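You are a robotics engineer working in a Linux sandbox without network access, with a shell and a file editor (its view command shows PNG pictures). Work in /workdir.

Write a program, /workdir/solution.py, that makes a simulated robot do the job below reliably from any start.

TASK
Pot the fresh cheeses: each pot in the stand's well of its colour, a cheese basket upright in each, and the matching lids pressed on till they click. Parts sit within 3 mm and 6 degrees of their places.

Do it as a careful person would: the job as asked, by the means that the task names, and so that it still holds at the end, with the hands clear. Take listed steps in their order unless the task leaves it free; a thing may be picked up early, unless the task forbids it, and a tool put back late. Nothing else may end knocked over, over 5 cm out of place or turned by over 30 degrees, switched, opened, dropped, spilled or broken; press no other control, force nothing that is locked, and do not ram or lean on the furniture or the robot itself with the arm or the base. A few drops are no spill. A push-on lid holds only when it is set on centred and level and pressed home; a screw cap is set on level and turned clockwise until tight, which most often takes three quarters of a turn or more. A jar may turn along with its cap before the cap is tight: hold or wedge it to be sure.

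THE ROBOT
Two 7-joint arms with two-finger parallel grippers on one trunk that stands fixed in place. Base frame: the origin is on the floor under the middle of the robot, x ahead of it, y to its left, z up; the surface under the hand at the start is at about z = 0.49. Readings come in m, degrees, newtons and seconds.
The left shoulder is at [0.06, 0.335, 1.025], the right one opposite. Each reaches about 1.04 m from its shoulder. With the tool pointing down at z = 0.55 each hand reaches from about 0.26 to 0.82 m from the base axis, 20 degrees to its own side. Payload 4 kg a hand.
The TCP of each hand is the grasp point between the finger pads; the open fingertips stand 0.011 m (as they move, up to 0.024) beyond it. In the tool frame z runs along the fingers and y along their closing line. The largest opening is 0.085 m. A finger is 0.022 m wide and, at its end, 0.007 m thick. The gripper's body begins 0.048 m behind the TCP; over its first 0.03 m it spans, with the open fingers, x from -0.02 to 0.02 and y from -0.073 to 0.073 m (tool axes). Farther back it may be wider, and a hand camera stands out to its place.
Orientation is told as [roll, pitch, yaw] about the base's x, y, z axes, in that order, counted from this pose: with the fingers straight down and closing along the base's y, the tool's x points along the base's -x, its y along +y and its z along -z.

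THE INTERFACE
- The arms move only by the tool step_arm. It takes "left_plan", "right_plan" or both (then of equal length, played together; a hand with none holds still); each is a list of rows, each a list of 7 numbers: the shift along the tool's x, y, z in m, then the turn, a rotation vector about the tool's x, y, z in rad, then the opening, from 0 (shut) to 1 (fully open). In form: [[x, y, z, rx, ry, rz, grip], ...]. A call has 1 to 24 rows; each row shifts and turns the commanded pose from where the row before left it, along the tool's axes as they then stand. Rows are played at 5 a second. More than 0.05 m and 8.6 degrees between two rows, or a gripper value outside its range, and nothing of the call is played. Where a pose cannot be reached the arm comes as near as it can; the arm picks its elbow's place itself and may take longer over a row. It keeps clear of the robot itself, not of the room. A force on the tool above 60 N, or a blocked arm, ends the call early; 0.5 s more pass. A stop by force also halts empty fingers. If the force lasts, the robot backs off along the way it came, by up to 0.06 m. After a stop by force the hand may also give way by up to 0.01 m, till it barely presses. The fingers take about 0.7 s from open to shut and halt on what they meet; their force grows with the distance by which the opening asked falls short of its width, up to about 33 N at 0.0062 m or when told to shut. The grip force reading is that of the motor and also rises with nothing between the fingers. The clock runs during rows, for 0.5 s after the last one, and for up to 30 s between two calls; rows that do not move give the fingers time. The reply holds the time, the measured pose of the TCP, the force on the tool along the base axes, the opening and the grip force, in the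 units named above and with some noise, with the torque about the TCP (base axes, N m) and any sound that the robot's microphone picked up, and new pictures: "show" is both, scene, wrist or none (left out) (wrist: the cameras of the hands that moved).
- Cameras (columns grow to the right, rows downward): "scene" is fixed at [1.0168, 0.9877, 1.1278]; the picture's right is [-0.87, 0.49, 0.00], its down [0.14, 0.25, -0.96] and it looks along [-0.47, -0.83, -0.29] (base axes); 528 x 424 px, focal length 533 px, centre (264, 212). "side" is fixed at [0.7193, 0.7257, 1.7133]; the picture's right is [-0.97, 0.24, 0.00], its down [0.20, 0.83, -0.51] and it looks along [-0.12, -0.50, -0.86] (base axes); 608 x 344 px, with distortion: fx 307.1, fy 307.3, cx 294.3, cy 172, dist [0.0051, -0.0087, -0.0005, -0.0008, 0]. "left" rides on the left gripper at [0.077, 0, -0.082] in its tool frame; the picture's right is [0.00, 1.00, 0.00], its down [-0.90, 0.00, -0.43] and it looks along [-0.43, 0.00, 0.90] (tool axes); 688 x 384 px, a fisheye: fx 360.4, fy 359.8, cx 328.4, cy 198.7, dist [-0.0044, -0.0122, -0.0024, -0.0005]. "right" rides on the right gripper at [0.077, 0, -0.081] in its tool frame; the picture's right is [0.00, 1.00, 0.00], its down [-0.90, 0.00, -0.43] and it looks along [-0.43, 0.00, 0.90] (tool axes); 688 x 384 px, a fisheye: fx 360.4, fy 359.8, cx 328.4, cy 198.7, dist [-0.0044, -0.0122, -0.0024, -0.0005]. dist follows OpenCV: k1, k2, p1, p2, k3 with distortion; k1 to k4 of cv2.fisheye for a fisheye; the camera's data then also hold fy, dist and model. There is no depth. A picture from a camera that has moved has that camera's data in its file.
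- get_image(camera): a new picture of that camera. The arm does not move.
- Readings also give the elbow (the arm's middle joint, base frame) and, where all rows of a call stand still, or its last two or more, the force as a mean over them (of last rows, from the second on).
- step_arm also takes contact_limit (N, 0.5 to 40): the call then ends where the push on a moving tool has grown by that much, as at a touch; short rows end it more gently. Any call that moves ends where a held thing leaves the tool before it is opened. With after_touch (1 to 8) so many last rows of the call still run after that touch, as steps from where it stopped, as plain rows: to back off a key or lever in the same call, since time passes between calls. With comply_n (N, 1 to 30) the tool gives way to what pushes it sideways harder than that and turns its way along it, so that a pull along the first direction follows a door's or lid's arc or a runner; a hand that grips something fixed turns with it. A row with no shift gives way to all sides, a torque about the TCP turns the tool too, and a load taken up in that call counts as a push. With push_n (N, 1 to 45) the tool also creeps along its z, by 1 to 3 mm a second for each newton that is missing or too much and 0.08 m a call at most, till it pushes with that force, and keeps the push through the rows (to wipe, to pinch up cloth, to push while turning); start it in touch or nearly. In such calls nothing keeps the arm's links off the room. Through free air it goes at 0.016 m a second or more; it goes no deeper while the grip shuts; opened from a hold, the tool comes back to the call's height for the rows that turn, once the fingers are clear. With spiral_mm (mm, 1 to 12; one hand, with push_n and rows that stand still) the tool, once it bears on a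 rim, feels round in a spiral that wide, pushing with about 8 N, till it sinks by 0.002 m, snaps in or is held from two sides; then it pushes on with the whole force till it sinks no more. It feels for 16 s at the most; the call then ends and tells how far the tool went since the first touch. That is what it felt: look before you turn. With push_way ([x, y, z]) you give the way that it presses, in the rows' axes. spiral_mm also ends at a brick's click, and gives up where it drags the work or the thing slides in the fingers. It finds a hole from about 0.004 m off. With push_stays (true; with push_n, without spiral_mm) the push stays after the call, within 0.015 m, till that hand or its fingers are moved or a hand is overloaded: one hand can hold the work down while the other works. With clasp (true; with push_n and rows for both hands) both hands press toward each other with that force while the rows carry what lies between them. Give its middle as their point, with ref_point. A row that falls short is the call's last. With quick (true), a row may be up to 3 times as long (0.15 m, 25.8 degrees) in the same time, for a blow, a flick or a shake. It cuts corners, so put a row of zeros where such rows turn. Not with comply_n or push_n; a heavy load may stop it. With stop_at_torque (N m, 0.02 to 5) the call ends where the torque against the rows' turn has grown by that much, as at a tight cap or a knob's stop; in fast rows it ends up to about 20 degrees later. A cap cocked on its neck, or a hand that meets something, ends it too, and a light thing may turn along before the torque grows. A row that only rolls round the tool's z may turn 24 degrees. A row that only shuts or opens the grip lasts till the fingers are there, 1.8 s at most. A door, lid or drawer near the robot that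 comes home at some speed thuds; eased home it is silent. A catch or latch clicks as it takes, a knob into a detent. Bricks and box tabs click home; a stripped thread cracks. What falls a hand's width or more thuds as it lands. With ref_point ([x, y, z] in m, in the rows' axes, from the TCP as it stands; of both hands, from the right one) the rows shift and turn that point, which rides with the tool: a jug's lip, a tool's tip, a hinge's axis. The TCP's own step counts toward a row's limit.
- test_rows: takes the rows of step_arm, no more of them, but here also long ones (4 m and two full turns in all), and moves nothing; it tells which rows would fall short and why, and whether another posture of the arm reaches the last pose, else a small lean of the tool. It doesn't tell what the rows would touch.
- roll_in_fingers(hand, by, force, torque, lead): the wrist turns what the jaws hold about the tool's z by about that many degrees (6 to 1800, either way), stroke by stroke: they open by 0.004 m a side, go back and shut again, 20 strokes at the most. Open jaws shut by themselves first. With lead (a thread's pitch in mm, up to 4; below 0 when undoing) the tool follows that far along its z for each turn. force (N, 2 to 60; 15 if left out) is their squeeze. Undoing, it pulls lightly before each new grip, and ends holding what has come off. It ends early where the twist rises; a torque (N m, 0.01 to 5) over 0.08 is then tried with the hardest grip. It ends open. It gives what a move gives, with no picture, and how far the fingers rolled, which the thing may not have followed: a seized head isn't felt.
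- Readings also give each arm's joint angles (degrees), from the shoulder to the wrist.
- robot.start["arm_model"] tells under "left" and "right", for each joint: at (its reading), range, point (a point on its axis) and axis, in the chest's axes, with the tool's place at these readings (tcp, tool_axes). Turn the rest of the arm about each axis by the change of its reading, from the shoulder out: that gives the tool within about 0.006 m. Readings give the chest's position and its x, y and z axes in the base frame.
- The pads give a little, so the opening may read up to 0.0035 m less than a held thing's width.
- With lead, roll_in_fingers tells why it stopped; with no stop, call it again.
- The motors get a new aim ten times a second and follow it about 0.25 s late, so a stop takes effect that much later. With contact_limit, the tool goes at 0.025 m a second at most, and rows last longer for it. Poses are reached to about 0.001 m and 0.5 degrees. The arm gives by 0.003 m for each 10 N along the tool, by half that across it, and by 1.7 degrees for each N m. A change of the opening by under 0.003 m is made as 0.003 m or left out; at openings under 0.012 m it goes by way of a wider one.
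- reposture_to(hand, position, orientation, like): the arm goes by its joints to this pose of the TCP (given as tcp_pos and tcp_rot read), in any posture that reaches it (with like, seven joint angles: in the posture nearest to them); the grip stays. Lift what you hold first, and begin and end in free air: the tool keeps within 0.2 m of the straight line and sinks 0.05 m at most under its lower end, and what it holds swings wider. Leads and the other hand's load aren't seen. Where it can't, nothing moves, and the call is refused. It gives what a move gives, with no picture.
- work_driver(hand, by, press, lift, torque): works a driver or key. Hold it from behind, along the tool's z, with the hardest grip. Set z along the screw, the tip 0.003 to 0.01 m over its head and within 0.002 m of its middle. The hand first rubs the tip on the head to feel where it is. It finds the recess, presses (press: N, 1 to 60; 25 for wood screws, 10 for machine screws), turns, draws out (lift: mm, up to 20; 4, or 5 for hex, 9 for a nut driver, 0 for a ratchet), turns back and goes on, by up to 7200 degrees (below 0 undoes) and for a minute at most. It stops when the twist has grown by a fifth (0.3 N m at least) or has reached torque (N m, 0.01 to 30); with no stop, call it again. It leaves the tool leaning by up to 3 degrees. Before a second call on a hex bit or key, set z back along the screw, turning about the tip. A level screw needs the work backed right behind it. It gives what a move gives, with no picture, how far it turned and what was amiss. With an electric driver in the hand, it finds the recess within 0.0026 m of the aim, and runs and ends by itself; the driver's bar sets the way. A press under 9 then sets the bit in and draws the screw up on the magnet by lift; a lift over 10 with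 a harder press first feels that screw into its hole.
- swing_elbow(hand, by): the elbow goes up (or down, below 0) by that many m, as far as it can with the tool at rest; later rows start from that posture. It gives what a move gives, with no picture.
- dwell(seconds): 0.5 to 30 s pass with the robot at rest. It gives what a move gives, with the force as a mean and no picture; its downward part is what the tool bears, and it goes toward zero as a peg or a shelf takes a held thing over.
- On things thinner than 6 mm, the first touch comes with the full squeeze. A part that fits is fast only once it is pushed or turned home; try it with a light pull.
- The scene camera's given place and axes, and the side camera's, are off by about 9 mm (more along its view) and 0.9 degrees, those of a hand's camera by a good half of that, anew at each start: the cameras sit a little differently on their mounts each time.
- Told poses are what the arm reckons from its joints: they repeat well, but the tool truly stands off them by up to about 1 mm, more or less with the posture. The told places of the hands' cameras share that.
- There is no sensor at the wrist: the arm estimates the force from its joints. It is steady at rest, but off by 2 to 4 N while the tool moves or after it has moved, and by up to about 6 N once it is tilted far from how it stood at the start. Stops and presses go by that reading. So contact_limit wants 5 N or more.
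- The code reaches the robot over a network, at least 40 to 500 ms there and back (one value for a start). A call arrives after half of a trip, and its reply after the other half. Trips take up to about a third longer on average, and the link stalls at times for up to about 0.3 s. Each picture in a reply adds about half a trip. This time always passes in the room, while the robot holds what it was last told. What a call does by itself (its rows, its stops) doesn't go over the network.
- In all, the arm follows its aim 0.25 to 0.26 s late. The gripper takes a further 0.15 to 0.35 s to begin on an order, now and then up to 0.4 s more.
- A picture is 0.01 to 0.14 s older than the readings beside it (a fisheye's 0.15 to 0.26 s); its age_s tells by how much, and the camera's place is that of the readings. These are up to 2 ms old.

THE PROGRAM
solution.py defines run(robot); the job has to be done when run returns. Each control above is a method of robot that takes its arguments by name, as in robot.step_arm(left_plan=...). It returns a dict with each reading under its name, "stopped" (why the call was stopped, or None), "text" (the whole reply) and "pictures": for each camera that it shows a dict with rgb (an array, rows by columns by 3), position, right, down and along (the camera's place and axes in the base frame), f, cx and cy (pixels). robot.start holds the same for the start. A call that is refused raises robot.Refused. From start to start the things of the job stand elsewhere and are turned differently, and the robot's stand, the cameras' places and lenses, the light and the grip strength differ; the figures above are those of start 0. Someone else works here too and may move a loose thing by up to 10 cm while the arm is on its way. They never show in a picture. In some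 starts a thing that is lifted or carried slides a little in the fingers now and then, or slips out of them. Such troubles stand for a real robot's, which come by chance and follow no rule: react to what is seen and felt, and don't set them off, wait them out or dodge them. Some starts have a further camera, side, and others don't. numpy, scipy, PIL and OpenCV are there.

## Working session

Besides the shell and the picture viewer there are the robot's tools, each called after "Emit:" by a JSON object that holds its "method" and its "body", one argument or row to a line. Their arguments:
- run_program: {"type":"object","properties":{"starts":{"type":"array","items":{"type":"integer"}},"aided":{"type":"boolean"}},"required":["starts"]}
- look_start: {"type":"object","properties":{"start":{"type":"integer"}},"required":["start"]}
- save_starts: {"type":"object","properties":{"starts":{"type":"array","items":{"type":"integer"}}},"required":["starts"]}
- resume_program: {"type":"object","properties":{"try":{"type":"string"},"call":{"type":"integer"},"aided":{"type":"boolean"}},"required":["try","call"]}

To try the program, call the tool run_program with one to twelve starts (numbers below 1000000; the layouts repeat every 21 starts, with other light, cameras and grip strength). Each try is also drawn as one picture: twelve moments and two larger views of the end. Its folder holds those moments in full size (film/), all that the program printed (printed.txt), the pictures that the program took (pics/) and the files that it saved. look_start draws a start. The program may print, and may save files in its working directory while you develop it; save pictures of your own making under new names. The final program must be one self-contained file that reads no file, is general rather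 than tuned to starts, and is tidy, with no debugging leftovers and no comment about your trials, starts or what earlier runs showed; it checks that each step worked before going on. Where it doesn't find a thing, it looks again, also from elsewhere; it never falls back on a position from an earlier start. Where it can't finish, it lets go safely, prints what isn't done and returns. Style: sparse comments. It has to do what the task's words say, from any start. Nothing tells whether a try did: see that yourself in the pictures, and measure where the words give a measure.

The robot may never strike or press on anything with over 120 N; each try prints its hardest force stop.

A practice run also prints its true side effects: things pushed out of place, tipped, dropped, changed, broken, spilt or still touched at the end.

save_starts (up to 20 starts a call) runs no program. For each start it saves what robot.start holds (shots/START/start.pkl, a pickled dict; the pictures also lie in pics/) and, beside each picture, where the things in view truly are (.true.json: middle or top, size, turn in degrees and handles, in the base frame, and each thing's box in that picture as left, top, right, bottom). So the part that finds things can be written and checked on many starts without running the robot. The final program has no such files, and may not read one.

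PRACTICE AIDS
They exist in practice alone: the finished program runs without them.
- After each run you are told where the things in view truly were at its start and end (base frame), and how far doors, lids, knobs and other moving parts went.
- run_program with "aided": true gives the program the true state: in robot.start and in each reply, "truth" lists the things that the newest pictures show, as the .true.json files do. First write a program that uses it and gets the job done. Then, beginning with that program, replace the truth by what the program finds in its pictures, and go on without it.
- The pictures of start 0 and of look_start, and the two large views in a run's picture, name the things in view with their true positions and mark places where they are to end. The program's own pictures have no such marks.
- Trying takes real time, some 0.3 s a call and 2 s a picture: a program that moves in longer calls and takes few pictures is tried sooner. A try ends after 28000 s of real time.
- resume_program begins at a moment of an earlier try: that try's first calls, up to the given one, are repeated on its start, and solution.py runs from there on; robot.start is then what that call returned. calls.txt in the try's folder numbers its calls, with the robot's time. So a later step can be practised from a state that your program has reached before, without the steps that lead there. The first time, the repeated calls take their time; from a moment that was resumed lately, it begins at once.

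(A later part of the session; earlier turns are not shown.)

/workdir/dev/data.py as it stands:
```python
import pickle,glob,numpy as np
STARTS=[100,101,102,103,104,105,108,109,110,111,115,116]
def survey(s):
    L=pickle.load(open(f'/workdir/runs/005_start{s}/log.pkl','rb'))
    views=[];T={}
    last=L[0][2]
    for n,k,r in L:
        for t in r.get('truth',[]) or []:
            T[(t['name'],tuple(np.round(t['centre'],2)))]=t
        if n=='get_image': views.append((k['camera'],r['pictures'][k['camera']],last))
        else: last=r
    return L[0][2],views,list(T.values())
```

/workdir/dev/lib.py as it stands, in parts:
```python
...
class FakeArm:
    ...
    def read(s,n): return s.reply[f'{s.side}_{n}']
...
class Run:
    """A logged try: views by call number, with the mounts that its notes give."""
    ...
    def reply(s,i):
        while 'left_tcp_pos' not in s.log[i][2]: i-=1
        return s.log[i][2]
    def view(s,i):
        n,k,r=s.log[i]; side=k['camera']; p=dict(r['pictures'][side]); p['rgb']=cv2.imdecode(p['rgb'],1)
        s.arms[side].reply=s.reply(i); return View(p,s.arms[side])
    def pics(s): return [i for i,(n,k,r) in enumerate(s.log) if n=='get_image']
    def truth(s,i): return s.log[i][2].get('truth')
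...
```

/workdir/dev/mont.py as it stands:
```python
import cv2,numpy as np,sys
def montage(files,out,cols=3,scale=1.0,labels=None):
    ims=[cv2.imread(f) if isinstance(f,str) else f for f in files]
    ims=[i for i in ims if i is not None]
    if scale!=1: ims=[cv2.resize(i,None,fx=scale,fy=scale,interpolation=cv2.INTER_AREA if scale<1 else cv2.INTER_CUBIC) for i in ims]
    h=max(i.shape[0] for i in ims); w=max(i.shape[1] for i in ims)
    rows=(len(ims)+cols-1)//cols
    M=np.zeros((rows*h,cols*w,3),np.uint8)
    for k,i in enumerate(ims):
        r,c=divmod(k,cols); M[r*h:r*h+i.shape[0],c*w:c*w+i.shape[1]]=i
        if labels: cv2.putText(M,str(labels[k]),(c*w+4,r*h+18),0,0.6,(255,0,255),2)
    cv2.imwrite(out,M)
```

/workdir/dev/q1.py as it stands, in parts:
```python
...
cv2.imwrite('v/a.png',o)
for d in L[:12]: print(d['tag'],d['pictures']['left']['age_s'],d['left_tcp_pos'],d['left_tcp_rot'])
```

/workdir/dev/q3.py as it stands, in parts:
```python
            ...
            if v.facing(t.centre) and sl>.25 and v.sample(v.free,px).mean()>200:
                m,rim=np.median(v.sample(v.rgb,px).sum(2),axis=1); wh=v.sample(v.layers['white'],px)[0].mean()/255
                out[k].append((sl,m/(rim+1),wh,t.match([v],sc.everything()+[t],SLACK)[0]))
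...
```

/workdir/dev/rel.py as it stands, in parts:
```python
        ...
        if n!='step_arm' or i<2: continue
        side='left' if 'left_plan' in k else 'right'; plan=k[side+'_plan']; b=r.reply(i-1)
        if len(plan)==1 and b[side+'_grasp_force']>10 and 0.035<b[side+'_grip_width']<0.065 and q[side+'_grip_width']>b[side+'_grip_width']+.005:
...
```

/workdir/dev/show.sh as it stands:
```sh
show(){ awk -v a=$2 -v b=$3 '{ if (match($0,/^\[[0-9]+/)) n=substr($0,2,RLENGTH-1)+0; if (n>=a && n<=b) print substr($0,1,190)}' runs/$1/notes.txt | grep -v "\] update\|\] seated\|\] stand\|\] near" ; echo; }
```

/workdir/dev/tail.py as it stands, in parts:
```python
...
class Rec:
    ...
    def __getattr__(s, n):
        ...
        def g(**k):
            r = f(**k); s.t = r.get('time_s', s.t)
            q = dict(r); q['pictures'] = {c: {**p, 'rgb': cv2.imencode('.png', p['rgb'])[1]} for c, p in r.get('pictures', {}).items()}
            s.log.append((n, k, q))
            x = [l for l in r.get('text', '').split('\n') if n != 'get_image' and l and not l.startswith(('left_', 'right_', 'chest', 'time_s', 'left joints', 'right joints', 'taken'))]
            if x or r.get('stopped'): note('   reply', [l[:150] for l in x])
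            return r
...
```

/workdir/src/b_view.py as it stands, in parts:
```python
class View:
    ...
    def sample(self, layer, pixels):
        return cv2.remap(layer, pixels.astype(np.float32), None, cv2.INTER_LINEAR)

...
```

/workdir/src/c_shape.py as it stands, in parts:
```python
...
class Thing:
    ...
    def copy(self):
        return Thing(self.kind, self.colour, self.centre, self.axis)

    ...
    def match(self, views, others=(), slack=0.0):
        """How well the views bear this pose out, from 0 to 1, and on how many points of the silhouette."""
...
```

```bash
cd /workdir && . dev/show.sh; show 016_start299 283 470 | grep -v "confirm\|load\|lowered" | cut -c1-150; grep -n "78\b\|60 N\|force on the tool" runs/016_start299/notes.txt | grep -v "changed by" | grep reply | cut -c1-220
```

```text
[284 482]    reply ['stops so far: 1, the hardest at 78 N']
[286 484]    reply ['stops so far: 1, the hardest at 78 N']
[287 486]    reply ['stops so far: 1, the hardest at 78 N']
[288 488]    reply ['stops so far: 1, the hardest at 78 N']
[289 488] pick basket 0.0000
[290 494]    reply ['stops so far: 1, the hardest at 78 N']
[291 495]    reply ['stops so far: 1, the hardest at 78 N']
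[293 497]    reply ['stops so far: 1, the hardest at 78 N']
[295 500]    reply ['stops so far: 1, the hardest at 78 N']
[296 500] around basket [-0.0001 -0.0004  0.0331] [-0.0052  0.0035 -1.    ] [-0.0006  0.0006 -0.0001] [0.0053 0.0043 0.    ] 0.7325
[297 502]    reply ['stops so far: 1, the hardest at 78 N']
[298 503]    reply ['heard: thud', 'stops so far: 1, the hardest at 78 N', 'stopped in row 5 (left hand): the held thing left the tool; the commanded 
[298 503] TROUBLE the left arm was stopped: stopped in row 5 (left hand): the held thing left the tool; the commanded pose is now the measured one
[299 505]    reply ['stops so far: 1, the hardest at 78 N']
[300 506]    reply ['stops so far: 1, the hardest at 78 N']
[301 508]    reply ['stops so far: 1, the hardest at 78 N']
[303 511]    reply ['stops so far: 1, the hardest at 78 N']
[305 514]    reply ['stops so far: 1, the hardest at 78 N']
[306 514] try white 1 [0.3576 0.0764 0.8027] basket [0.3573 0.0783 0.7898] [-0.2829  0.9591  0.0099] 0.8620 (np.float64(0.862007017445736), 258)
[306 514] try white 1 [ 0.381  -0.2918  0.8027] basket [ 0.3959 -0.2962  0.8124] [ 0.0398 -0.0706  0.9967] 0.2043 (np.float64(0.2043297580226025), 139
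[307 520]    reply ['stops so far: 1, the hardest at 78 N']
[309 522]    reply ['stops so far: 1, the hardest at 78 N']
[311 526]    reply ['stops so far: 1, the hardest at 78 N']
[312 526] try white 1 [ 0.7765 -0.171   0.8027] basket [ 0.7819 -0.179   0.8023] [-0.4576 -0.8891  0.0115] 0.0441 (np.float64(0.23649606891217537), 21
[312 526] try white 1 [ 0.8896 -0.0136  0.8027] basket [ 0.8718 -0.0111  0.7955] [-0.2618  0.9305  0.256 ] 0.2454 (np.float64(0.24539583421756916), 86
[312 526] try white 18 [0.6097 0.13   0.8447] basket [0.5635 0.0783 0.8606] [0.307  0.2311 0.9232] 0.3504 (np.float64(0.3504225981140648), 189)
[312 526] pick basket 5.4331
[313 539]    reply ['stops so far: 1, the hardest at 78 N']
[314 544]    reply ['stops so far: 1, the hardest at 78 N']
[315 544] TROUBLE the basket is not where it was
[316 546]    reply ['stops so far: 1, the hardest at 78 N']
[317 547]    reply ['stops so far: 1, the hardest at 78 N']
[318 552]    reply ['stops so far: 1, the hardest at 78 N']
[320 555]    reply ['stops so far: 1, the hardest at 78 N']
[322 558]    reply ['stops so far: 1, the hardest at 78 N']
[323 558] try white 1 [ 0.4157 -0.1374  0.8027] basket [ 0.4214 -0.1423  0.8024] [0.9999 0.002  0.0098] 0.1699 (np.float64(0.2021414608289272), 144)
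[323 558] try white 1 [ 0.3973 -0.027   0.8027] basket [ 0.3961 -0.0353  0.8055] [ 0.9933 -0.1122 -0.0263] 0.1036 (np.float64(0.10356083333015186), 23
[324 563]    reply ['stops so far: 1, the hardest at 78 N']
[326 566]    reply ['stops so far: 1, the hardest at 78 N']
[328 569]    reply ['stops so far: 1, the hardest at 78 N']
[329 569] try white 1 [0.8627 0.1347 0.8027] basket [0.8549 0.1374 0.7972] [-0.3207  0.9168  0.2379] 0.2098 (np.float64(0.2097687786553422), 126)
[329 569] try white 1 [0.8651 0.2599 0.8027] basket [0.8547 0.2548 0.7964] [-0.311  -0.9186  0.2437] 0.2735 (np.float64(0.27352394012542103), 86)
[329 569] try white 1 [0.933  0.0583 0.8027] basket [0.9367 0.0595 0.8123] [0.375  0.0043 0.927 ] -0.0489 (np.float64(0.062327064781988684), 131)
[329 569] try white 18 [0.6106 0.1288 0.8447] basket [0.6566 0.1772 0.828 ] [ 0.1166 -0.03   -0.9927] 0.5243 (np.float64(0.6242880288128896), 91)
[329 569] pick basket inf
[329 569] pick basket 7.2647
[330 584]    reply ['stops so far: 1, the hardest at 78 N']
[331 588]    reply ['stops so far: 1, the hardest at 78 N']
[333 590]    reply ['stops so far: 1, the hardest at 78 N']
[335 593]    reply ['stops so far: 1, the hardest at 78 N']
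[336 593] around basket [0.0068 0.0007 0.0066] [-0.9675  0.0029  0.2527] [-0.0002  0.0003  0.0004] [-0.0012 -0.0002 -0.0045] 0.6162
[337 595]    reply ['stops so far: 1, the hardest at 78 N']
[338 597]    reply ['stops so far: 1, the hardest at 78 N']
[338 597] put basket [ 0.54   -0.08    0.8048] [0.342  0.9397 0.    ] 7.1893 None
[339 599]    reply ['stops so far: 1, the hardest at 78 N']
[341 602]    reply ['stops so far: 1, the hardest at 78 N']
[343 603]    reply ['stops so far: 1, the hardest at 78 N']
[344 605]    reply ['stops so far: 1, the hardest at 78 N']
[345 606]    reply ['stops so far: 1, the hardest at 78 N']
[346 606] pick basket inf
[346 606] pick basket 3.4288
[347 611]    reply ['stops so far: 1, the hardest at 78 N']
[349 612]    reply ['stops so far: 1, the hardest at 78 N']
[351 616]    reply ['stops so far: 1, the hardest at 78 N']
[352 616] around basket [ 0.0054 -0.0003  0.0141] [-0.7071  0.0006 -0.7071] [-0.0002  0.0005 -0.0003] [-0.0066  0.0006  0.0066] 0.8113
[353 617]    reply ['stops so far: 1, the hardest at 78 N']
[354 619]    reply ['stops so far: 1, the hardest at 78 N']
[354 619] put basket [ 0.54   -0.08    0.8117] [ 0. -0.  1.] 3.1633 None
[355 622]    reply ['stops so far: 1, the hardest at 78 N']
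[357 625]    reply ['stops so far: 1, the hardest at 78 N']
[359 627]    reply ['stops so far: 1, the hardest at 78 N']
[360 628]    reply ['stops so far: 1, the hardest at 78 N']
[361 629]    reply ['stops so far: 1, the hardest at 78 N']
[362 629] pick basket inf
[362 629] pick basket 0.0000
[363 634]    reply ['stops so far: 1, the hardest at 78 N']
[365 636]    reply ['stops so far: 1, the hardest at 78 N']
[367 639]    reply ['stops so far: 1, the hardest at 78 N']
[368 639] around basket [-0.0004  0.      0.0324] [-0.0035  0.0035 -1.    ] [-0.      0.0002 -0.    ] [-0.0003  0.0025  0.    ] 0.9418
[369 641]    reply ['stops so far: 1, the hardest at 78 N']
[370 642]    reply ['stops so far: 1, the hardest at 78 N', 'stopped in row 5 (left hand): the held thing left the tool; the commanded pose is now the
[370 642] TROUBLE the left arm was stopped: stopped in row 5 (left hand): the held thing left the tool; the commanded pose is now the measured one
[371 644]    reply ['stops so far: 1, the hardest at 78 N']
[372 645]    reply ['stops so far: 1, the hardest at 78 N']
[373 649]    reply ['stops so far: 1, the hardest at 78 N']
[375 651]    reply ['stops so far: 1, the hardest at 78 N']
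[377 655]    reply ['stops so far: 1, the hardest at 78 N']
[378 655] try white 1 [ 0.4977 -0.1176  0.8027] basket [ 0.4999 -0.1154  0.8047] [-0.756  -0.6516 -0.0615] 0.8245 (np.float64(0.8245058564861147), 256
[378 655] pick basket inf
[378 655] pick basket 4.8051
[379 662]    reply ['stops so far: 1, the hardest at 78 N']
[381 664]    reply ['stops so far: 1, the hardest at 78 N']
[383 667]    reply ['stops so far: 1, the hardest at 78 N']
[384 667] around basket [ 0.0054 -0.0001  0.0145] [-0.7081  0.0018 -0.7061] [ 0.0002 -0.0002 -0.0007] [-0.0114 -0.0002  0.0116] 0.8085
[385 669]    reply ['stops so far: 1, the hardest at 78 N']
[386 670]    reply ['stops so far: 1, the hardest at 78 N', 'stopped in row 5 (left hand): the held thing left the tool; the commanded pose is now the
[386 670] TROUBLE the left arm was stopped: stopped in row 5 (left hand): the held thing left the tool; the commanded pose is now the measured one
[387 672]    reply ['stops so far: 1, the hardest at 78 N']
[388 673]    reply ['stops so far: 1, the hardest at 78 N']
[389 677]    reply ['stops so far: 1, the hardest at 78 N']
[391 680]    reply ['stops so far: 1, the hardest at 78 N']
[393 684]    reply ['stops so far: 1, the hardest at 78 N']
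[394 684] try white 1 [ 0.4786 -0.1158  0.8027] basket [ 0.4773 -0.1165  0.8042] [-0.6388 -0.7693  0.0115] 0.7478 (np.float64(0.7478121493209751), 258
[394 684] pick basket inf
[394 684] pick basket 5.0797
[395 688]    reply ['stops so far: 1, the hardest at 78 N']
[397 690]    reply ['stops so far: 1, the hardest at 78 N']
[399 693]    reply ['stops so far: 1, the hardest at 78 N']
[400 693] around basket [-0.0156  0.0001  0.0227] [ 0.8664 -0.0008 -0.4994] [-0.0002 -0.      0.0001] [-0.0005 -0.0014 -0.0008] 0.8941
[401 695]    reply ['stops so far: 1, the hardest at 78 N']
[402 697]    reply ['stops so far: 1, the hardest at 78 N']
[402 697] put basket [ 0.54   -0.08    0.8117] [ 0. -0.  1.] 4.1908 None
[403 700]    reply ['stops so far: 1, the hardest at 78 N']
[405 703]    reply ['stops so far: 1, the hardest at 78 N']
[407 705]    reply ['stops so far: 1, the hardest at 78 N']
[408 706]    reply ['stops so far: 1, the hardest at 78 N']
[409 708]    reply ['stops so far: 1, the hardest at 78 N']
[410 708] pick basket inf
[410 708] pick basket 0.0000
[411 712]    reply ['stops so far: 1, the hardest at 78 N']
[413 714]    reply ['stops so far: 1, the hardest at 78 N']
[415 717]    reply ['stops so far: 1, the hardest at 78 N']
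[416 717] around basket [-0.0002 -0.0005  0.0315] [-0.0035 -0.     -1.    ] [-0.0002  0.0001 -0.0003] [ 0.0049  0.0023 -0.    ] 0.9427
[417 719]    reply ['stops so far: 1, the hardest at 78 N']
[418 720]    reply ['stops so far: 1, the hardest at 78 N']
[418 720] put basket [0.5643 0.1789 0.8297] [0. 0. 1.] 0.0001 red well
[419 723]    reply ['stops so far: 1, the hardest at 78 N']
[421 725]    reply ['stops so far: 1, the hardest at 78 N']
[423 728]    reply ['stops so far: 1, the hardest at 78 N']
[425 730]    reply ['stops so far: 1, the hardest at 78 N']
[426 732]    reply ['stops so far: 1, the hardest at 78 N']
[427 732] pick basket inf
[427 732] pick basket 0.0000
[428 736]    reply ['stops so far: 1, the hardest at 78 N']
[430 737]    reply ['stops so far: 1, the hardest at 78 N']
[432 740]    reply ['stops so far: 1, the hardest at 78 N']
[433 740] around basket [-0.0005 -0.0002  0.0317] [-0.0017  0.0035 -1.    ] [ 0.0002 -0.0001 -0.0001] [0.0041 0.0017 0.    ] 0.9167
[434 742]    reply ['stops so far: 1, the hardest at 78 N']
[435 744]    reply ['stops so far: 1, the hardest at 78 N']
[435 744] put basket [0.6547 0.0822 0.8297] [0. 0. 1.] 0.0000 yellow well
[436 748]    reply ['stops so far: 1, the hardest at 78 N']
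[437 748] SLID basket
[438 750]    reply ['stops so far: 1, the hardest at 78 N']
[440 753]    reply ['stops so far: 1, the hardest at 78 N']
[442 755]    reply ['stops so far: 1, the hardest at 78 N']
[443 756]    reply ['stops so far: 1, the hardest at 78 N']
[444 756] pick basket inf
[444 756] pick basket inf
[445 760]    reply ['stops so far: 1, the hardest at 78 N']
[447 763]    reply ['stops so far: 1, the hardest at 78 N']
[449 766]    reply ['stops so far: 1, the hardest at 78 N']
[451 769]    reply ['stops so far: 1, the hardest at 78 N']
[453 771]    reply ['stops so far: 1, the hardest at 78 N']
[454 776]    reply ['stops so far: 1, the hardest at 78 N']
[456 779]    reply ['stops so far: 1, the hardest at 78 N']
[458 782]    reply ['stops so far: 1, the hardest at 78 N']
[460 784]    reply ['stops so far: 1, the hardest at 78 N']
[461 784] try red 1 [ 0.7558 -0.1559  0.8027] red lid [ 0.7595 -0.1545  0.7896] [ 0.402  -0.0057  0.9156] 0.8099 (np.float64(0.8099159304233106), 254)
[461 784] pick basket inf
[461 784] pick basket inf
[462 791]    reply ['stops so far: 1, the hardest at 78 N']
[463 794]    reply ['stops so far: 1, the hardest at 78 N']
[465 797]    reply ['stops so far: 1, the hardest at 78 N']
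[467 800]    reply ['stops so far: 1, the hardest at 78 N']
[469 804]    reply ['stops so far: 1, the hardest at 78 N']

119:[162 278]    reply ['stopped in row 5 (left hand): the held thing left the tool; the commanded pose is now the measured one']
207:[264 445]    reply ['stops so far: 1, the hardest at 78 N', 'stopped in row 2 (right hand): the force on the tool passed its limit at 78 N (the readings are from after the stop); the commanded pose is now the me']
209:[265 447]    reply ['stops so far: 1, the hardest at 78 N']
210:[266 448]    reply ['stops so far: 1, the hardest at 78 N']
211:[267 452]    reply ['stops so far: 1, the hardest at 78 N']
212:[269 455]    reply ['stops so far: 1, the hardest at 78 N']
213:[271 458]    reply ['stops so far: 1, the hardest at 78 N']
224:[273 463]    reply ['stops so far: 1, the hardest at 78 N']
225:[274 468]    reply ['stops so far: 1, the hardest at 78 N']
227:[276 470]    reply ['stops so far: 1, the hardest at 78 N']
229:[278 473]    reply ['stops so far: 1, the hardest at 78 N']
231:[280 475]    reply ['stops so far: 1, the hardest at 78 N']
232:[281 477]    reply ['stops so far: 1, the hardest at 78 N']
234:[282 480]    reply ['stops so far: 1, the hardest at 78 N']
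236:[284 482]    reply ['stops so far: 1, the hardest at 78 N']
238:[286 484]    reply ['stops so far: 1, the hardest at 78 N']
240:[287 486]    reply ['stops so far: 1, the hardest at 78 N']
241:[288 488]    reply ['stops so far: 1, the hardest at 78 N']
244:[290 494]    reply ['stops so far: 1, the hardest at 78 N']
245:[291 495]    reply ['stops so far: 1, the hardest at 78 N']
247:[293 497]    reply ['stops so far: 1, the hardest at 78 N']
249:[295 500]    reply ['stops so far: 1, the hardest at 78 N']
251:[297 502]    reply ['stops so far: 1, the hardest at 78 N']
252:[298 503]    reply ['heard: thud', 'stops so far: 1, the hardest at 78 N', 'stopped in row 5 (left hand): the held thing left the tool; the commanded pose is now the measured one']
254:[299 505]    reply ['stops so far: 1, the hardest at 78 N']
255:[300 506]    reply ['stops so far: 1, the hardest at 78 N']
256:[301 508]    reply ['stops so far: 1, the hardest at 78 N']
257:[303 511]    reply ['stops so far: 1, the hardest at 78 N']
258:[305 514]    reply ['stops so far: 1, the hardest at 78 N']
267:[307 520]    reply ['stops so far: 1, the hardest at 78 N']
268:[309 522]    reply ['stops so far: 1, the hardest at 78 N']
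269:[311 526]    reply ['stops so far: 1, the hardest at 78 N']
281:[313 539]    reply ['stops so far: 1, the hardest at 78 N']
282:[314 544]    reply ['stops so far: 1, the hardest at 78 N']
285:[316 546]    reply ['stops so far: 1, the hardest at 78 N']
286:[317 547]    reply ['stops so far: 1, the hardest at 78 N']
287:[318 552]    reply ['stops so far: 1, the hardest at 78 N']
288:[320 555]    reply ['stops so far: 1, the hardest at 78 N']
289:[322 558]    reply ['stops so far: 1, the hardest at 78 N']
298:[324 563]    reply ['stops so far: 1, the hardest at 78 N']
299:[326 566]    reply ['stops so far: 1, the hardest at 78 N']
300:[328 569]    reply ['stops so far: 1, the hardest at 78 N']
314:[330 584]    reply ['stops so far: 1, the hardest at 78 N']
315:[331 588]    reply ['stops so far: 1, the hardest at 78 N']
317:[333 590]    reply ['stops so far: 1, the hardest at 78 N']
319:[335 593]    reply ['stops so far: 1, the hardest at 78 N']
321:[337 595]    reply ['stops so far: 1, the hardest at 78 N']
322:[338 597]    reply ['stops so far: 1, the hardest at 78 N']
324:[339 599]    reply ['stops so far: 1, the hardest at 78 N']
326:[341 602]    reply ['stops so far: 1, the hardest at 78 N']
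328:[343 603]    reply ['stops so far: 1, the hardest at 78 N']
330:[344 605]    reply ['stops so far: 1, the hardest at 78 N']
331:[345 606]    reply ['stops so far: 1, the hardest at 78 N']
335:[347 611]    reply ['stops so far: 1, the hardest at 78 N']
337:[349 612]    reply ['stops so far: 1, the hardest at 78 N']
339:[351 616]    reply ['stops so far: 1, the hardest at 78 N']
341:[353 617]    reply ['stops so far: 1, the hardest at 78 N']
342:[354 619]    reply ['stops so far: 1, the hardest at 78 N']
344:[355 622]    reply ['stops so far: 1, the hardest at 78 N']
346:[357 625]    reply ['stops so far: 1, the hardest at 78 N']
348:[359 627]    reply ['stops so far: 1, the hardest at 78 N']
350:[360 628]    reply ['stops so far: 1, the hardest at 78 N']
351:[361 629]    reply ['stops so far: 1, the hardest at 78 N']
355:[363 634]    reply ['stops so far: 1, the hardest at 78 N']
357:[365 636]    reply ['stops so far: 1, the hardest at 78 N']
359:[367 639]    reply ['stops so far: 1, the hardest at 78 N']
361:[369 641]    reply ['stops so far: 1, the hardest at 78 N']
362:[370 642]    reply ['stops so far: 1, the hardest at 78 N', 'stopped in row 5 (left hand): the held thing left the tool; the commanded pose is now the measured one']
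364:[371 644]    reply ['stops so far: 1, the hardest at 78 N']
365:[372 645]    reply ['stops so far: 1, the hardest at 78 N']
366:[373 649]    reply ['stops so far: 1, the hardest at 78 N']
367:[375 651]    reply ['stops so far: 1, the hardest at 78 N']
368:[377 655]    reply ['stops so far: 1, the hardest at 78 N']
380:[379 662]    reply ['stops so far: 1, the hardest at 78 N']
382:[381 664]    reply ['stops so far: 1, the hardest at 78 N']
384:[383 667]    reply ['stops so far: 1, the hardest at 78 N']
386:[385 669]    reply ['stops so far: 1, the hardest at 78 N']
387:[386 670]    reply ['stops so far: 1, the hardest at 78 N', 'stopped in row 5 (left hand): the held thing left the tool; the commanded pose is now the measured one']
389:[387 672]    reply ['stops so far: 1, the hardest at 78 N']
390:[388 673]    reply ['stops so far: 1, the hardest at 78 N']
391:[389 677]    reply ['stops so far: 1, the hardest at 78 N']
392:[391 680]    reply ['stops so far: 1, the hardest at 78 N']
393:[393 684]    reply ['stops so far: 1, the hardest at 78 N']
404:[395 688]    reply ['stops so far: 1, the hardest at 78 N']
406:[397 690]    reply ['stops so far: 1, the hardest at 78 N']
408:[399 693]    reply ['stops so far: 1, the hardest at 78 N']
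410:[401 695]    reply ['stops so far: 1, the hardest at 78 N']
411:[402 697]    reply ['stops so far: 1, the hardest at 78 N']
413:[403 700]    reply ['stops so far: 1, the hardest at 78 N']
415:[405 703]    reply ['stops so far: 1, the hardest at 78 N']
417:[407 705]    reply ['stops so far: 1, the hardest at 78 N']
419:[408 706]    reply ['stops so far: 1, the hardest at 78 N']
420:[409 708]    reply ['stops so far: 1, the hardest at 78 N']
424:[411 712]    reply ['stops so far: 1, the hardest at 78 N']
426:[413 714]    reply ['stops so far: 1, the hardest at 78 N']
428:[415 717]    reply ['stops so far: 1, the hardest at 78 N']
430:[417 719]    reply ['stops so far: 1, the hardest at 78 N']
431:[418 720]    reply ['stops so far: 1, the hardest at 78 N']
433:[419 723]    reply ['stops so far: 1, the hardest at 78 N']
436:[421 725]    reply ['stops so far: 1, the hardest at 78 N']
439:[423 728]    reply ['stops so far: 1, the hardest at 78 N']
442:[425 730]    reply ['stops so far: 1, the hardest at 78 N']
443:[426 732]    reply ['stops so far: 1, the hardest at 78 N']
448:[428 736]    reply ['stops so far: 1, the hardest at 78 N']
450:[430 737]    reply ['stops so far: 1, the hardest at 78 N']
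452:[432 740]    reply ['stops so far: 1, the hardest at 78 N']
454:[434 742]    reply ['stops so far: 1, the hardest at 78 N']
455:[435 744]    reply ['stops so far: 1, the hardest at 78 N']
457:[436 748]    reply ['stops so far: 1, the hardest at 78 N']
461:[438 750]    reply ['stops so far: 1, the hardest at 78 N']
464:[440 753]    reply ['stops so far: 1, the hardest at 78 N']
467:[442 755]    reply ['stops so far: 1, the hardest at 78 N']
468:[443 756]    reply ['stops so far: 1, the hardest at 78 N']
473:[445 760]    reply ['stops so far: 1, the hardest at 78 N']
474:[447 763]    reply ['stops so far: 1, the hardest at 78 N']
475:[449 766]    reply ['stops so far: 1, the hardest at 78 N']
476:[451 769]    reply ['stops so far: 1, the hardest at 78 N']
477:[453 771]    reply ['stops so far: 1, the hardest at 78 N']
478:[454 776]    reply ['stops so far: 1, the hardest at 78 N']
479:[456 779]    reply ['stops so far: 1, the hardest at 78 N']
480:[458 782]    reply ['stops so far: 1, the hardest at 78 N']
481:[460 784]    reply ['stops so far: 1, the hardest at 78 N']
495:[462 791]    reply ['stops so far: 1, the hardest at 78 N']
496:[463 794]    reply ['stops so far: 1, the hardest at 78 N']
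497:[465 797]    reply ['stops so far: 1, the hardest at 78 N']
498:[467 800]    reply ['stops so far: 1, the hardest at 78 N']
499:[469 804]    reply ['stops so far: 1, the hardest at 78 N']
500:[471 807]    reply ['stops so far: 1, the hardest at 78 N']
501:[472 811]    reply ['stops so far: 1, the hardest at 78 N']
502:[474 814]    reply ['stops so far: 1, the hardest at 78 N']
503:[476 817]    reply ['stops so far: 1, the hardest at 78 N']
504:[478 821]    reply ['stops so far: 1, the hardest at 78 N']
517:[480 826]    reply ['stops so far: 1, the hardest at 78 N']
518:[481 829]    reply ['stops so far: 1, the hardest at 78 N']
519:[483 833]    reply ['stops so far: 1, the hardest at 78 N']
520:[485 836]    reply ['stops so far: 1, the hardest at 78 N']
521:[487 841]    reply ['stops so far: 1, the hardest at 78 N']
522:[489 844]    reply ['stops so far: 1, the hardest at 78 N']
523:[490 848]    reply ['stops so far: 1, the hardest at 78 N']
524:[492 852]    reply ['stops so far: 1, the hardest at 78 N']
525:[494 855]    reply ['stops so far: 1, the hardest at 78 N']
526:[496 859]    reply ['stops so far: 1, the hardest at 78 N']
540:[498 865]    reply ['stops so far: 1, the hardest at 78 N']
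542:[500 867]    reply ['stops so far: 1, the hardest at 78 N']
544:[502 870]    reply ['stops so far: 1, the hardest at 78 N']
546:[504 872]    reply ['stops so far: 1, the hardest at 78 N']
547:[505 874]    reply ['stops so far: 1, the hardest at 78 N']
549:[506 877]    reply ['stops so far: 1, the hardest at 78 N']
551:[508 880]    reply ['stops so far: 1, the hardest at 78 N']
553:[510 881]    reply ['stops so far: 1, the hardest at 78 N']
555:[511 883]    reply ['stops so far: 1, the hardest at 78 N']
556:[512 885]    reply ['stops so far: 1, the hardest at 78 N']
559:[514 890]    reply ['stops so far: 1, the hardest at 78 N']
560:[515 894]    reply ['stops so far: 1, the hardest at 78 N']
562:[517 896]    reply ['stops so far: 1, the hardest at 78 N']
564:[519 899]    reply ['stops so far: 1, the hardest at 78 N']
566:[521 901]    reply ['stops so far: 1, the hardest at 78 N']
567:[522 903]    reply ['stops so far: 1, the hardest at 78 N']
569:[523 906]    reply ['stops so far: 1, the hardest at 78 N']
573:[525 908]    reply ['stops so far: 1, the hardest at 78 N']
576:[527 910]    reply ['stops so far: 1, the hardest at 78 N']
579:[529 912]    reply ['stops so far: 1, the hardest at 78 N']
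580:[530 914]    reply ['stops so far: 1, the hardest at 78 N']
583:[532 916]    reply ['stops so far: 1, the hardest at 78 N']
586:[534 918]    reply ['stops so far: 1, the hardest at 78 N']
587:[535 919]    reply ['stops so far: 1, the hardest at 78 N']
588:[536 920]    reply ['stops so far: 1, the hardest at 78 N']
589:[537 922]    reply ['stops so far: 1, the hardest at 78 N']
590:[538 924]    reply ['heard: snap', 'stops so far: 1, the hardest at 78 N']
592:[539 925]    reply ['stops so far: 1, the hardest at 78 N']
593:[540 926]    reply ['stops so far: 1, the hardest at 78 N']
595:[541 930]    reply ['stops so far: 1, the hardest at 78 N']
597:[543 932]    reply ['stops so far: 1, the hardest at 78 N']
599:[545 935]    reply ['stops so far: 1, the hardest at 78 N']
601:[547 937]    reply ['stops so far: 1, the hardest at 78 N']
602:[548 939]    reply ['stops so far: 1, the hardest at 78 N']
604:[549 941]    reply ['stops so far: 1, the hardest at 78 N']
606:[550 942]    reply ['stops so far: 1, the hardest at 78 N']
607:[551 945]    reply ['stops so far: 1, the hardest at 78 N']
609:[553 946]    reply ['stops so far: 1, the hardest at 78 N']
610:[554 947]    reply ['stops so far: 1, the hardest at 78 N']
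611:[555 951]    reply ['stops so far: 1, the hardest at 78 N']
612:[557 954]    reply ['stops so far: 1, the hardest at 78 N']
613:[559 957]    reply ['stops so far: 1, the hardest at 78 N']
622:[561 963]    reply ['stops so far: 1, the hardest at 78 N']
623:[562 968]    reply ['stops so far: 1, the hardest at 78 N']
626:[564 970]    reply ['stops so far: 1, the hardest at 78 N']
627:[565 971]    reply ['stops so far: 1, the hardest at 78 N']
628:[566 975]    reply ['stops so far: 1, the hardest at 78 N']
629:[568 978]    reply ['stops so far: 1, the hardest at 78 N']
630:[570 981]    reply ['stops so far: 1, the hardest at 78 N']
639:[572 985]    reply ['stops so far: 1, the hardest at 78 N']
641:[574 986]    reply ['stops so far: 1, the hardest at 78 N']
643:[576 990]    reply ['stops so far: 1, the hardest at 78 N']
645:[578 991]    reply ['stops so far: 1, the hardest at 78 N']
646:[579 993]    reply ['stops so far: 1, the hardest at 78 N']
648:[580 997]    reply ['stops so far: 1, the hardest at 78 N']
650:[582 999]    reply ['stops so far: 1, the hardest at 78 N']
652:[584 1001]    reply ['stops so far: 1, the hardest at 78 N']
654:[585 1002]    reply ['stops so far: 1, the hardest at 78 N']
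655:[586 1004]    reply ['stops so far: 1, the hardest at 78 N']
658:[588 1009]    reply ['stops so far: 1, the hardest at 78 N']
660:[590 1011]    reply ['stops so far: 1, the hardest at 78 N']
662:[592 1014]    reply ['stops so far: 1, the hardest at 78 N']
664:[594 1016]    reply ['stops so far: 1, the hardest at 78 N']
665:[595 1018]    reply ['stops so far: 1, the hardest at 78 N']
667:[596 1023]    reply ['stops so far: 1, the hardest at 78 N']
668:[597 1024]    reply ['stops so far: 1, the hardest at 78 N']
671:[599 1026]    reply ['stops so far: 1, the hardest at 78 N']
673:[601 1028]    reply ['stops so far: 1, the hardest at 78 N']
675:[602 1030]    reply ['stops so far: 1, the hardest at 78 N']
676:[603 1031]    reply ['stops so far: 1, the hardest at 78 N']
679:[605 1036]    reply ['stops so far: 1, the hardest at 78 N']
680:[606 1040]    reply ['stops so far: 1, the hardest at 78 N']
682:[608 1042]    reply ['stops so far: 1, the hardest at 78 N']
684:[610 1045]    reply ['stops so far: 1, the hardest at 78 N']
686:[612 1047]    reply ['stops so far: 1, the hardest at 78 N']
687:[613 1049]    reply ['stops so far: 1, the hardest at 78 N']
689:[614 1051]    reply ['stops so far: 1, the hardest at 78 N']
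692:[616 1053]    reply ['stops so far: 1, the hardest at 78 N']
698:[620 1058]    reply ['stops so far: 1, the hardest at 78 N']
699:[621 1059]    reply ['stops so far: 1, the hardest at 78 N']
702:[623 1061]    reply ['stops so far: 1, the hardest at 78 N']
705:[625 1064]    reply ['stops so far: 1, the hardest at 78 N']
706:[626 1064]    reply ['stops so far: 1, the hardest at 78 N']
707:[627 1066]    reply ['stops so far: 1, the hardest at 78 N']
708:[628 1067]    reply ['stops so far: 1, the hardest at 78 N']
709:[629 1069]    reply ['heard: snap', 'stops so far: 1, the hardest at 78 N']
711:[630 1070]    reply ['stops so far: 1, the hardest at 78 N']
712:[631 1072]    reply ['stops so far: 1, the hardest at 78 N']
714:[632 1076]    reply ['stops so far: 1, the hardest at 78 N']
715:[633 1079]    reply ['stops so far: 1, the hardest at 78 N']
717:[635 1081]    reply ['stops so far: 1, the hardest at 78 N']
720:[637 1082]    reply ['stops so far: 1, the hardest at 78 N']
721:[638 1084]    reply ['stops so far: 1, the hardest at 78 N']
722:[639 1088]    reply ['stops so far: 1, the hardest at 78 N']
723:[641 1090]    reply ['stops so far: 1, the hardest at 78 N']
724:[643 1094]    reply ['stops so far: 1, the hardest at 78 N']
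732:[645 1099]    reply ['stops so far: 1, the hardest at 78 N']
734:[647 1101]    reply ['stops so far: 1, the hardest at 78 N']
737:[649 1102]    reply ['stops so far: 1, the hardest at 78 N']
738:[650 1104]    reply ['stops so far: 1, the hardest at 78 N']
739:[651 1106]    reply ['stops so far: 1, the hardest at 78 N']
740:[653 1109]    reply ['stops so far: 1, the hardest at 78 N']
741:[655 1112]    reply ['stops so far: 1, the hardest at 78 N']
749:[657 1116]    reply ['stops so far: 1, the hardest at 78 N']
751:[659 1118]    reply ['stops so far: 1, the hardest at 78 N']
753:[661 1121]    reply ['stops so far: 1, the hardest at 78 N']
755:[663 1122]    reply ['stops so far: 1, the hardest at 78 N']
756:[664 1124]    reply ['stops so far: 1, the hardest at 78 N']
758:[665 1128]    reply ['stops so far: 1, the hardest at 78 N']
761:[667 1130]    reply ['stops so far: 1, the hardest at 78 N']
766:[670 1134]    reply ['stops so far: 1, the hardest at 78 N']
767:[671 1136]    reply ['stops so far: 1, the hardest at 78 N']
770:[673 1141]    reply ['stops so far: 1, the hardest at 78 N']
771:[674 1144]    reply ['stops so far: 1, the hardest at 78 N']
772:[676 1147]    reply ['stops so far: 1, the hardest at 78 N']
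773:[678 1150]    reply ['stops so far: 1, the hardest at 78 N']
782:[680 1155]    reply ['stops so far: 1, the hardest at 78 N']
783:[682 1158]    reply ['stops so far: 1, the hardest at 78 N']
784:[684 1161]    reply ['stops so far: 1, the hardest at 78 N']
793:[686 1166]    reply ['stops so far: 1, the hardest at 78 N']
794:[688 1169]    reply ['stops so far: 1, the hardest at 78 N']
795:[690 1172]    reply ['stops so far: 1, the hardest at 78 N']
802:[692 1177]    reply ['stops so far: 1, the hardest at 78 N']
```

```bash
cd /workdir && sed -i "s/'right joints', 'taken'/'right joints', 'taken', 'stops so far'/" dev/tail.py && cat > dev/show.sh <<'EOF'
show(){ awk -v a=$2 -v b=$3 '{ if (match($0,/^\[[0-9]+/)) n=substr($0,2,RLENGTH-1)+0; if (n>=a && n<=b) print substr($0,1,170)}' runs/$1/notes.txt | grep -v "reply \['stops so far[^,]*,[^,]*\]" | grep -E "\] +(${4:-pick|put|try|TROUBLE|DROP|SLID|confirm|around|lowered})" | head -${5:-40}; echo; }
EOF
. dev/show.sh; show 016_start299 221 306 "update basket" ; show 016_start305 215 300 "pick|try|TROUBLE" 14; show 016_start312 196 260 "pick|try|TROUBLE|put|update basket" 24; show 016_start312 345 430 "pick|try|TROUBLE" 10
cat > dev/q6.py <<'EOF'
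exec(open('/workdir/dev/lib.py').read())
r=Run('016_start299')
for i in range(77,112):
    T=[t for t in r.truth(i) or [] if t['name']=='green cheese pot']
    if T and r.log[i][0]=='get_image': print(i,T[0]['centre'],T[0].get('tilt'),end=' | ')
for n,i in(('016_start305',-1),('016_start312',-1)):
    r=Run(n); j=r.pics()[-1]; print('\n',n,j,[(t['name'],t['centre'],t.get('tilt')) for t in r.truth(j) if t.get('tilt',0)>3])
EOF
python3 dev/q6.py
```

```text
[221 364] update basket 0.6682 89
[235 393] update basket 0.8147 135
[235 393] update basket 0.8293 256
[248 417] update basket 0.8038 137
[248 417] update basket 0.6994 256
[272 458] update basket 0.5132 181
[306 514] update basket 0.2306 103

[218 424] TROUBLE the basket slipped out of the fingers
[226 438] try white 18 [0.573  0.1404 0.8456] basket [0.5849 0.1436 0.8232] [ 0.9778 -0.0258  0.208 ] 0.8890 (np.float64(0.8889556324504855), 225)
[226 438] pick basket inf
[226 438] pick basket 0.0000
[244 475] pick basket inf
[244 475] pick basket 0.0000
[262 505] pick basket inf
[262 505] pick basket 0.2066
[280 536] pick basket inf
[280 536] pick basket inf
[298 572] pick basket inf
[298 572] pick basket inf

[203 327] put basket [0.42   0.06   0.7985] [ 0. -0.  1.] 3.3645 None
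[208 336] TROUBLE the basket slipped out of the fingers
[216 349] try white 1 [ 0.5285 -0.2608  0.8035] basket [ 0.5185 -0.2631  0.8001] [0.8514 0.3886 0.3523] 0.3311 (np.float64(0.33110988864385166), 92)
[216 349] try white 1 [ 0.4352 -0.0958  0.8035] basket [ 0.4401 -0.0915  0.8113] [-0.0255 -0.0257  0.9993] 0.1281 (np.float64(0.12805567566046075), 191)
[216 349] try white 1 [ 0.3732 -0.0803  0.8035] basket [ 0.3928 -0.0882  0.8147] [-0.06   -0.0318  0.9977] 0.1180 (np.float64(0.1180163260180345), 185)
[222 360] try white 1 [0.9071 0.2575 0.8035] basket [0.9026 0.2528 0.799 ] [-0.3196 -0.9171  0.2383] 0.2091 (np.float64(0.2511911068584837), 86)
[222 360] try white 1 [0.9947 0.0411 0.8035] basket [1.0056 0.0453 0.8169] [ 0.361  -0.0243  0.9322] 0.1327 (np.float64(0.13266070551542575), 126)
[222 360] try white 18 [0.659  0.1301 0.8455] basket [0.7061 0.178  0.8278] [ 0.0885 -0.0805 -0.9928] 0.5543 (np.float64(0.6542632516454723), 85)
[222 360] pick basket inf
[222 360] pick basket inf
[240 402] update basket 0.5976 133
[240 402] pick basket inf
[240 402] pick basket inf
[258 436] update basket 0.6821 34
[258 436] pick basket inf
[258 436] pick basket inf

[345 578] TROUBLE the yellow lid slipped out of the fingers
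[353 590] try yellow 1 [0.6545 0.1331 0.8035] yellow lid [0.6535 0.1342 0.817 ] [-0.1103  0.1701 -0.9792] 0.7185 (np.float64(0.8184812185096353), 175)
[353 590] pick yellow lid inf
[353 590] pick yellow lid inf
[353 590] pick basket inf
[370 619] pick yellow lid inf
[370 619] pick yellow lid inf
[370 619] pick basket inf
[388 653] pick yellow lid inf
[388 653] pick yellow lid inf

79 [0.657, 0.213, 0.918] 1 | 81 [0.656, 0.177, 0.845] 1 | 83 [0.656, 0.179, 0.845] 4 | 85 [0.656, 0.179, 0.823] 0 | 88 [0.655, 0.178, 0.844] 3 | 90 [0.656, 0.179, 0.823] 1 | 93 [0.637, 0.209, 0.918] 3 | 95 [0.653, 0.179, 0.844] 3 | 97 [0.655, 0.178, 0.823] 0 | 100 [0.654, 0.178, 0.845] 3 | 102 [0.656, 0.179, 0.823] 0 | 105 [0.635, 0.146, 0.918] 3 | 107 [0.653, 0.176, 0.844] 3 | 109 [0.655, 0.177, 0.823] 1 | 
 016_start305 436 [('cheese basket', [0.585, 0.143, 0.823], 79), ('green pot lid', [0.44, 0.433, 0.791], 20)]

 016_start312 425 [('cheese basket', [0.597, -0.326, 0.792], 90), ('yellow pot lid', [0.654, 0.135, 0.817], 164)]
```

```bash
cd /workdir && cat > dev/q8.py <<'EOF'
exec(open('/workdir/dev/lib.py').read())
ims=[]
for n,I in(('016_start299',(302,304,306)),('016_start312',(212,214,216)),('016_start305',(224,)),('016_start312',(351,)),('016_start299',(226,))):
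    r=Run(n)
    for i in I:
        im=r.view(i).rgb[...,::-1].copy(); cv2.putText(im,f'{n[-3:]}:{i}',(5,25),0,.8,(0,0,255),2); ims.append(im)
montage(ims,'v/a.png',3)
r=Run('016_start299')
for i in(227,240): q=r.reply(i); print(i,q['left_tcp_pos'],q['left_tcp_rot'],q['left_ft_force'],r.reply(i-1)['left_ft_force'],len(r.log[i][1]['left_plan']),[(t['centre']) for t in r.truth(i) if t['name']=='cheese basket' and t.get('tilt',0)>45])
EOF
python3 dev/q8.py
```

```text
227 [0.651, -0.0427, 0.8222] [-0.9, 44.0, 69.7] [0.7, -1.2, 4.9] [3.0, 0.3, 4.3] 6 [[0.644, -0.059, 0.806]]
240 [0.6502, -0.0411, 0.8228] [-0.4, 43.8, 70.0] [1.0, -0.8, 4.3] [0.1, -0.5, 4.8] 6 [[0.644, -0.059, 0.806]]
```

View /workdir/v/a.png

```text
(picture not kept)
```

```bash
cd /workdir && python3 - <<'EOF'
s=open('dev/q3.py').read()
s=s.replace("m,rim=np.median(v.sample(v.rgb,px).sum(2),axis=1);","B=v.sample(v.rgb,px).sum(2); m,rim=np.percentile(B[0],15),np.percentile(B,90);")
open('dev/q3.py','w').write(s)
EOF
python3 dev/q3.py 009_start257 009_start265 009_start270 009_start252 016_start299 016_start312 016_start305 016_start303 016_start295 011_start286 011_start275 | cut -c1-60
```

```text
empty 187
  slant 0 0.8 68 [0.2  0.33 0.46 0.65 0.98] [0.   0.14 0.53 
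  slant 0.8 0.95 88 [0.19 0.23 0.32 0.43 0.52] [0.08 0.21 0.
  slant 0.95 1 31 [0.22 0.23 0.31 0.45 0.47] [0.   0.   0.1 
filled 170
  slant 0 0.8 48 [0.55 0.76 0.98 1.   1.  ] [0.81 0.99 1.   
  slant 0.8 0.95 83 [0.68 0.97 0.98 0.99 1.  ] [0.82 1.   1.
  slant 0.95 1 39 [0.97 0.97 0.99 0.99 1.  ] [1. 1. 1. 1. 1.
loose 176
  slant 0 0.8 77 [0.22 0.89 0.99 1.   1.  ] [0.17 0.98 1.   
  slant 0.8 0.95 70 [0.84 0.87 0.98 0.99 1.  ] [0.   0.93 1.
  slant 0.95 1 29 [0.88 0.91 0.97 0.99 0.99] [0.99 0.99 1.  
```

```bash
cd /workdir && cat dev/t10.py | head -50
```

```text
"""Offline: a thing lands at random; can the planner bring it home?"""
exec(open('/workdir/dev/lib.py').read())
import time
class RB: pass
rng=np.random.default_rng(int(sys.argv[1])); stat=collections.defaultdict(list); t00=time.time()
while time.time()-t00<float(sys.argv[2]):
    s=rng.choice([100,101,102,103,104,105,108,109,110,111,115,116])
    wells,loose,ground,room,_=pickle.load(open(f'/workdir/dev/sc{s}.pkl','rb'))
    rb=RB(); rb.start=survey(s)[0]; arms=[Arm(rb,'left'),Arm(rb,'right')]
    sc=Scene(wells); sc.ground=ground; sc.room=room
    for a in arms: a.floor=sc.board+0.11
    loose=[Thing(t.kind,t.colour,t.centre,t.axis) for t in loose]
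    thing=loose[rng.integers(len(loose))]; k=KINDS.index(thing.kind)
    sc.seated=[seat(kind,w) for kind in KINDS[:k] for w in wells]; sc.loose=[t for t in loose if KINDS.index(t.kind)>=k and t is not thing]
    state=rng.choice(sys.argv[3:] or ['up','lying','inverted']); 
    for _ in range(200):
        c=thing.centre+np.append(rng.normal(0,0.06,2),0); ax={'up':UP,'inverted':-UP,'lying':heading(rng.uniform(0,360))}[state]
        t=Thing(thing.kind,thing.colour,c,ax)
        if state=='lying': t.lay()
        t.rest_on(sc.table); H=t.hull(); cells=np.round((H[:,:2]-GRID[0,0])/CELL).astype(int); g=ground[tuple(np.clip(cells,0,np.array(GRID.shape[:2])-1).T)]
        if np.ptp(g)>0.001 or g.max()>0.02: continue
        t.rest_on(sc.table+g[0]); below,beside=sc.clearance(t.hull())
        if below>-0.001 and beside>0: break
    else: continue
    sc.loose.append(t); pl=Planner(sc,arms); t0=t; steps=0; ok=False
    while steps<6:
        plan=pl.pick(t,ROOMY) or pl.pick(t,TIGHT)
        if not plan: break
        arm,p,R=plan; held=t.seen_from(p,R); sc.loose.remove(t); place=pl.place(arm,held,pl.relays(None)); steps+=1
        if place.well: ok=True; break
        t=place.goal; sc.loose.append(t)
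    stat[t0.kind,state].append(steps if ok else -1)
    if not ok: print('FAIL',s,t0.kind,state,t0.centre,t0.axis,'gap %.3f'%beside,'steps',steps,t.centre if steps else '')
for k,v in sorted(stat.items()): print(*k,dict(collections.Counter(v)))
```

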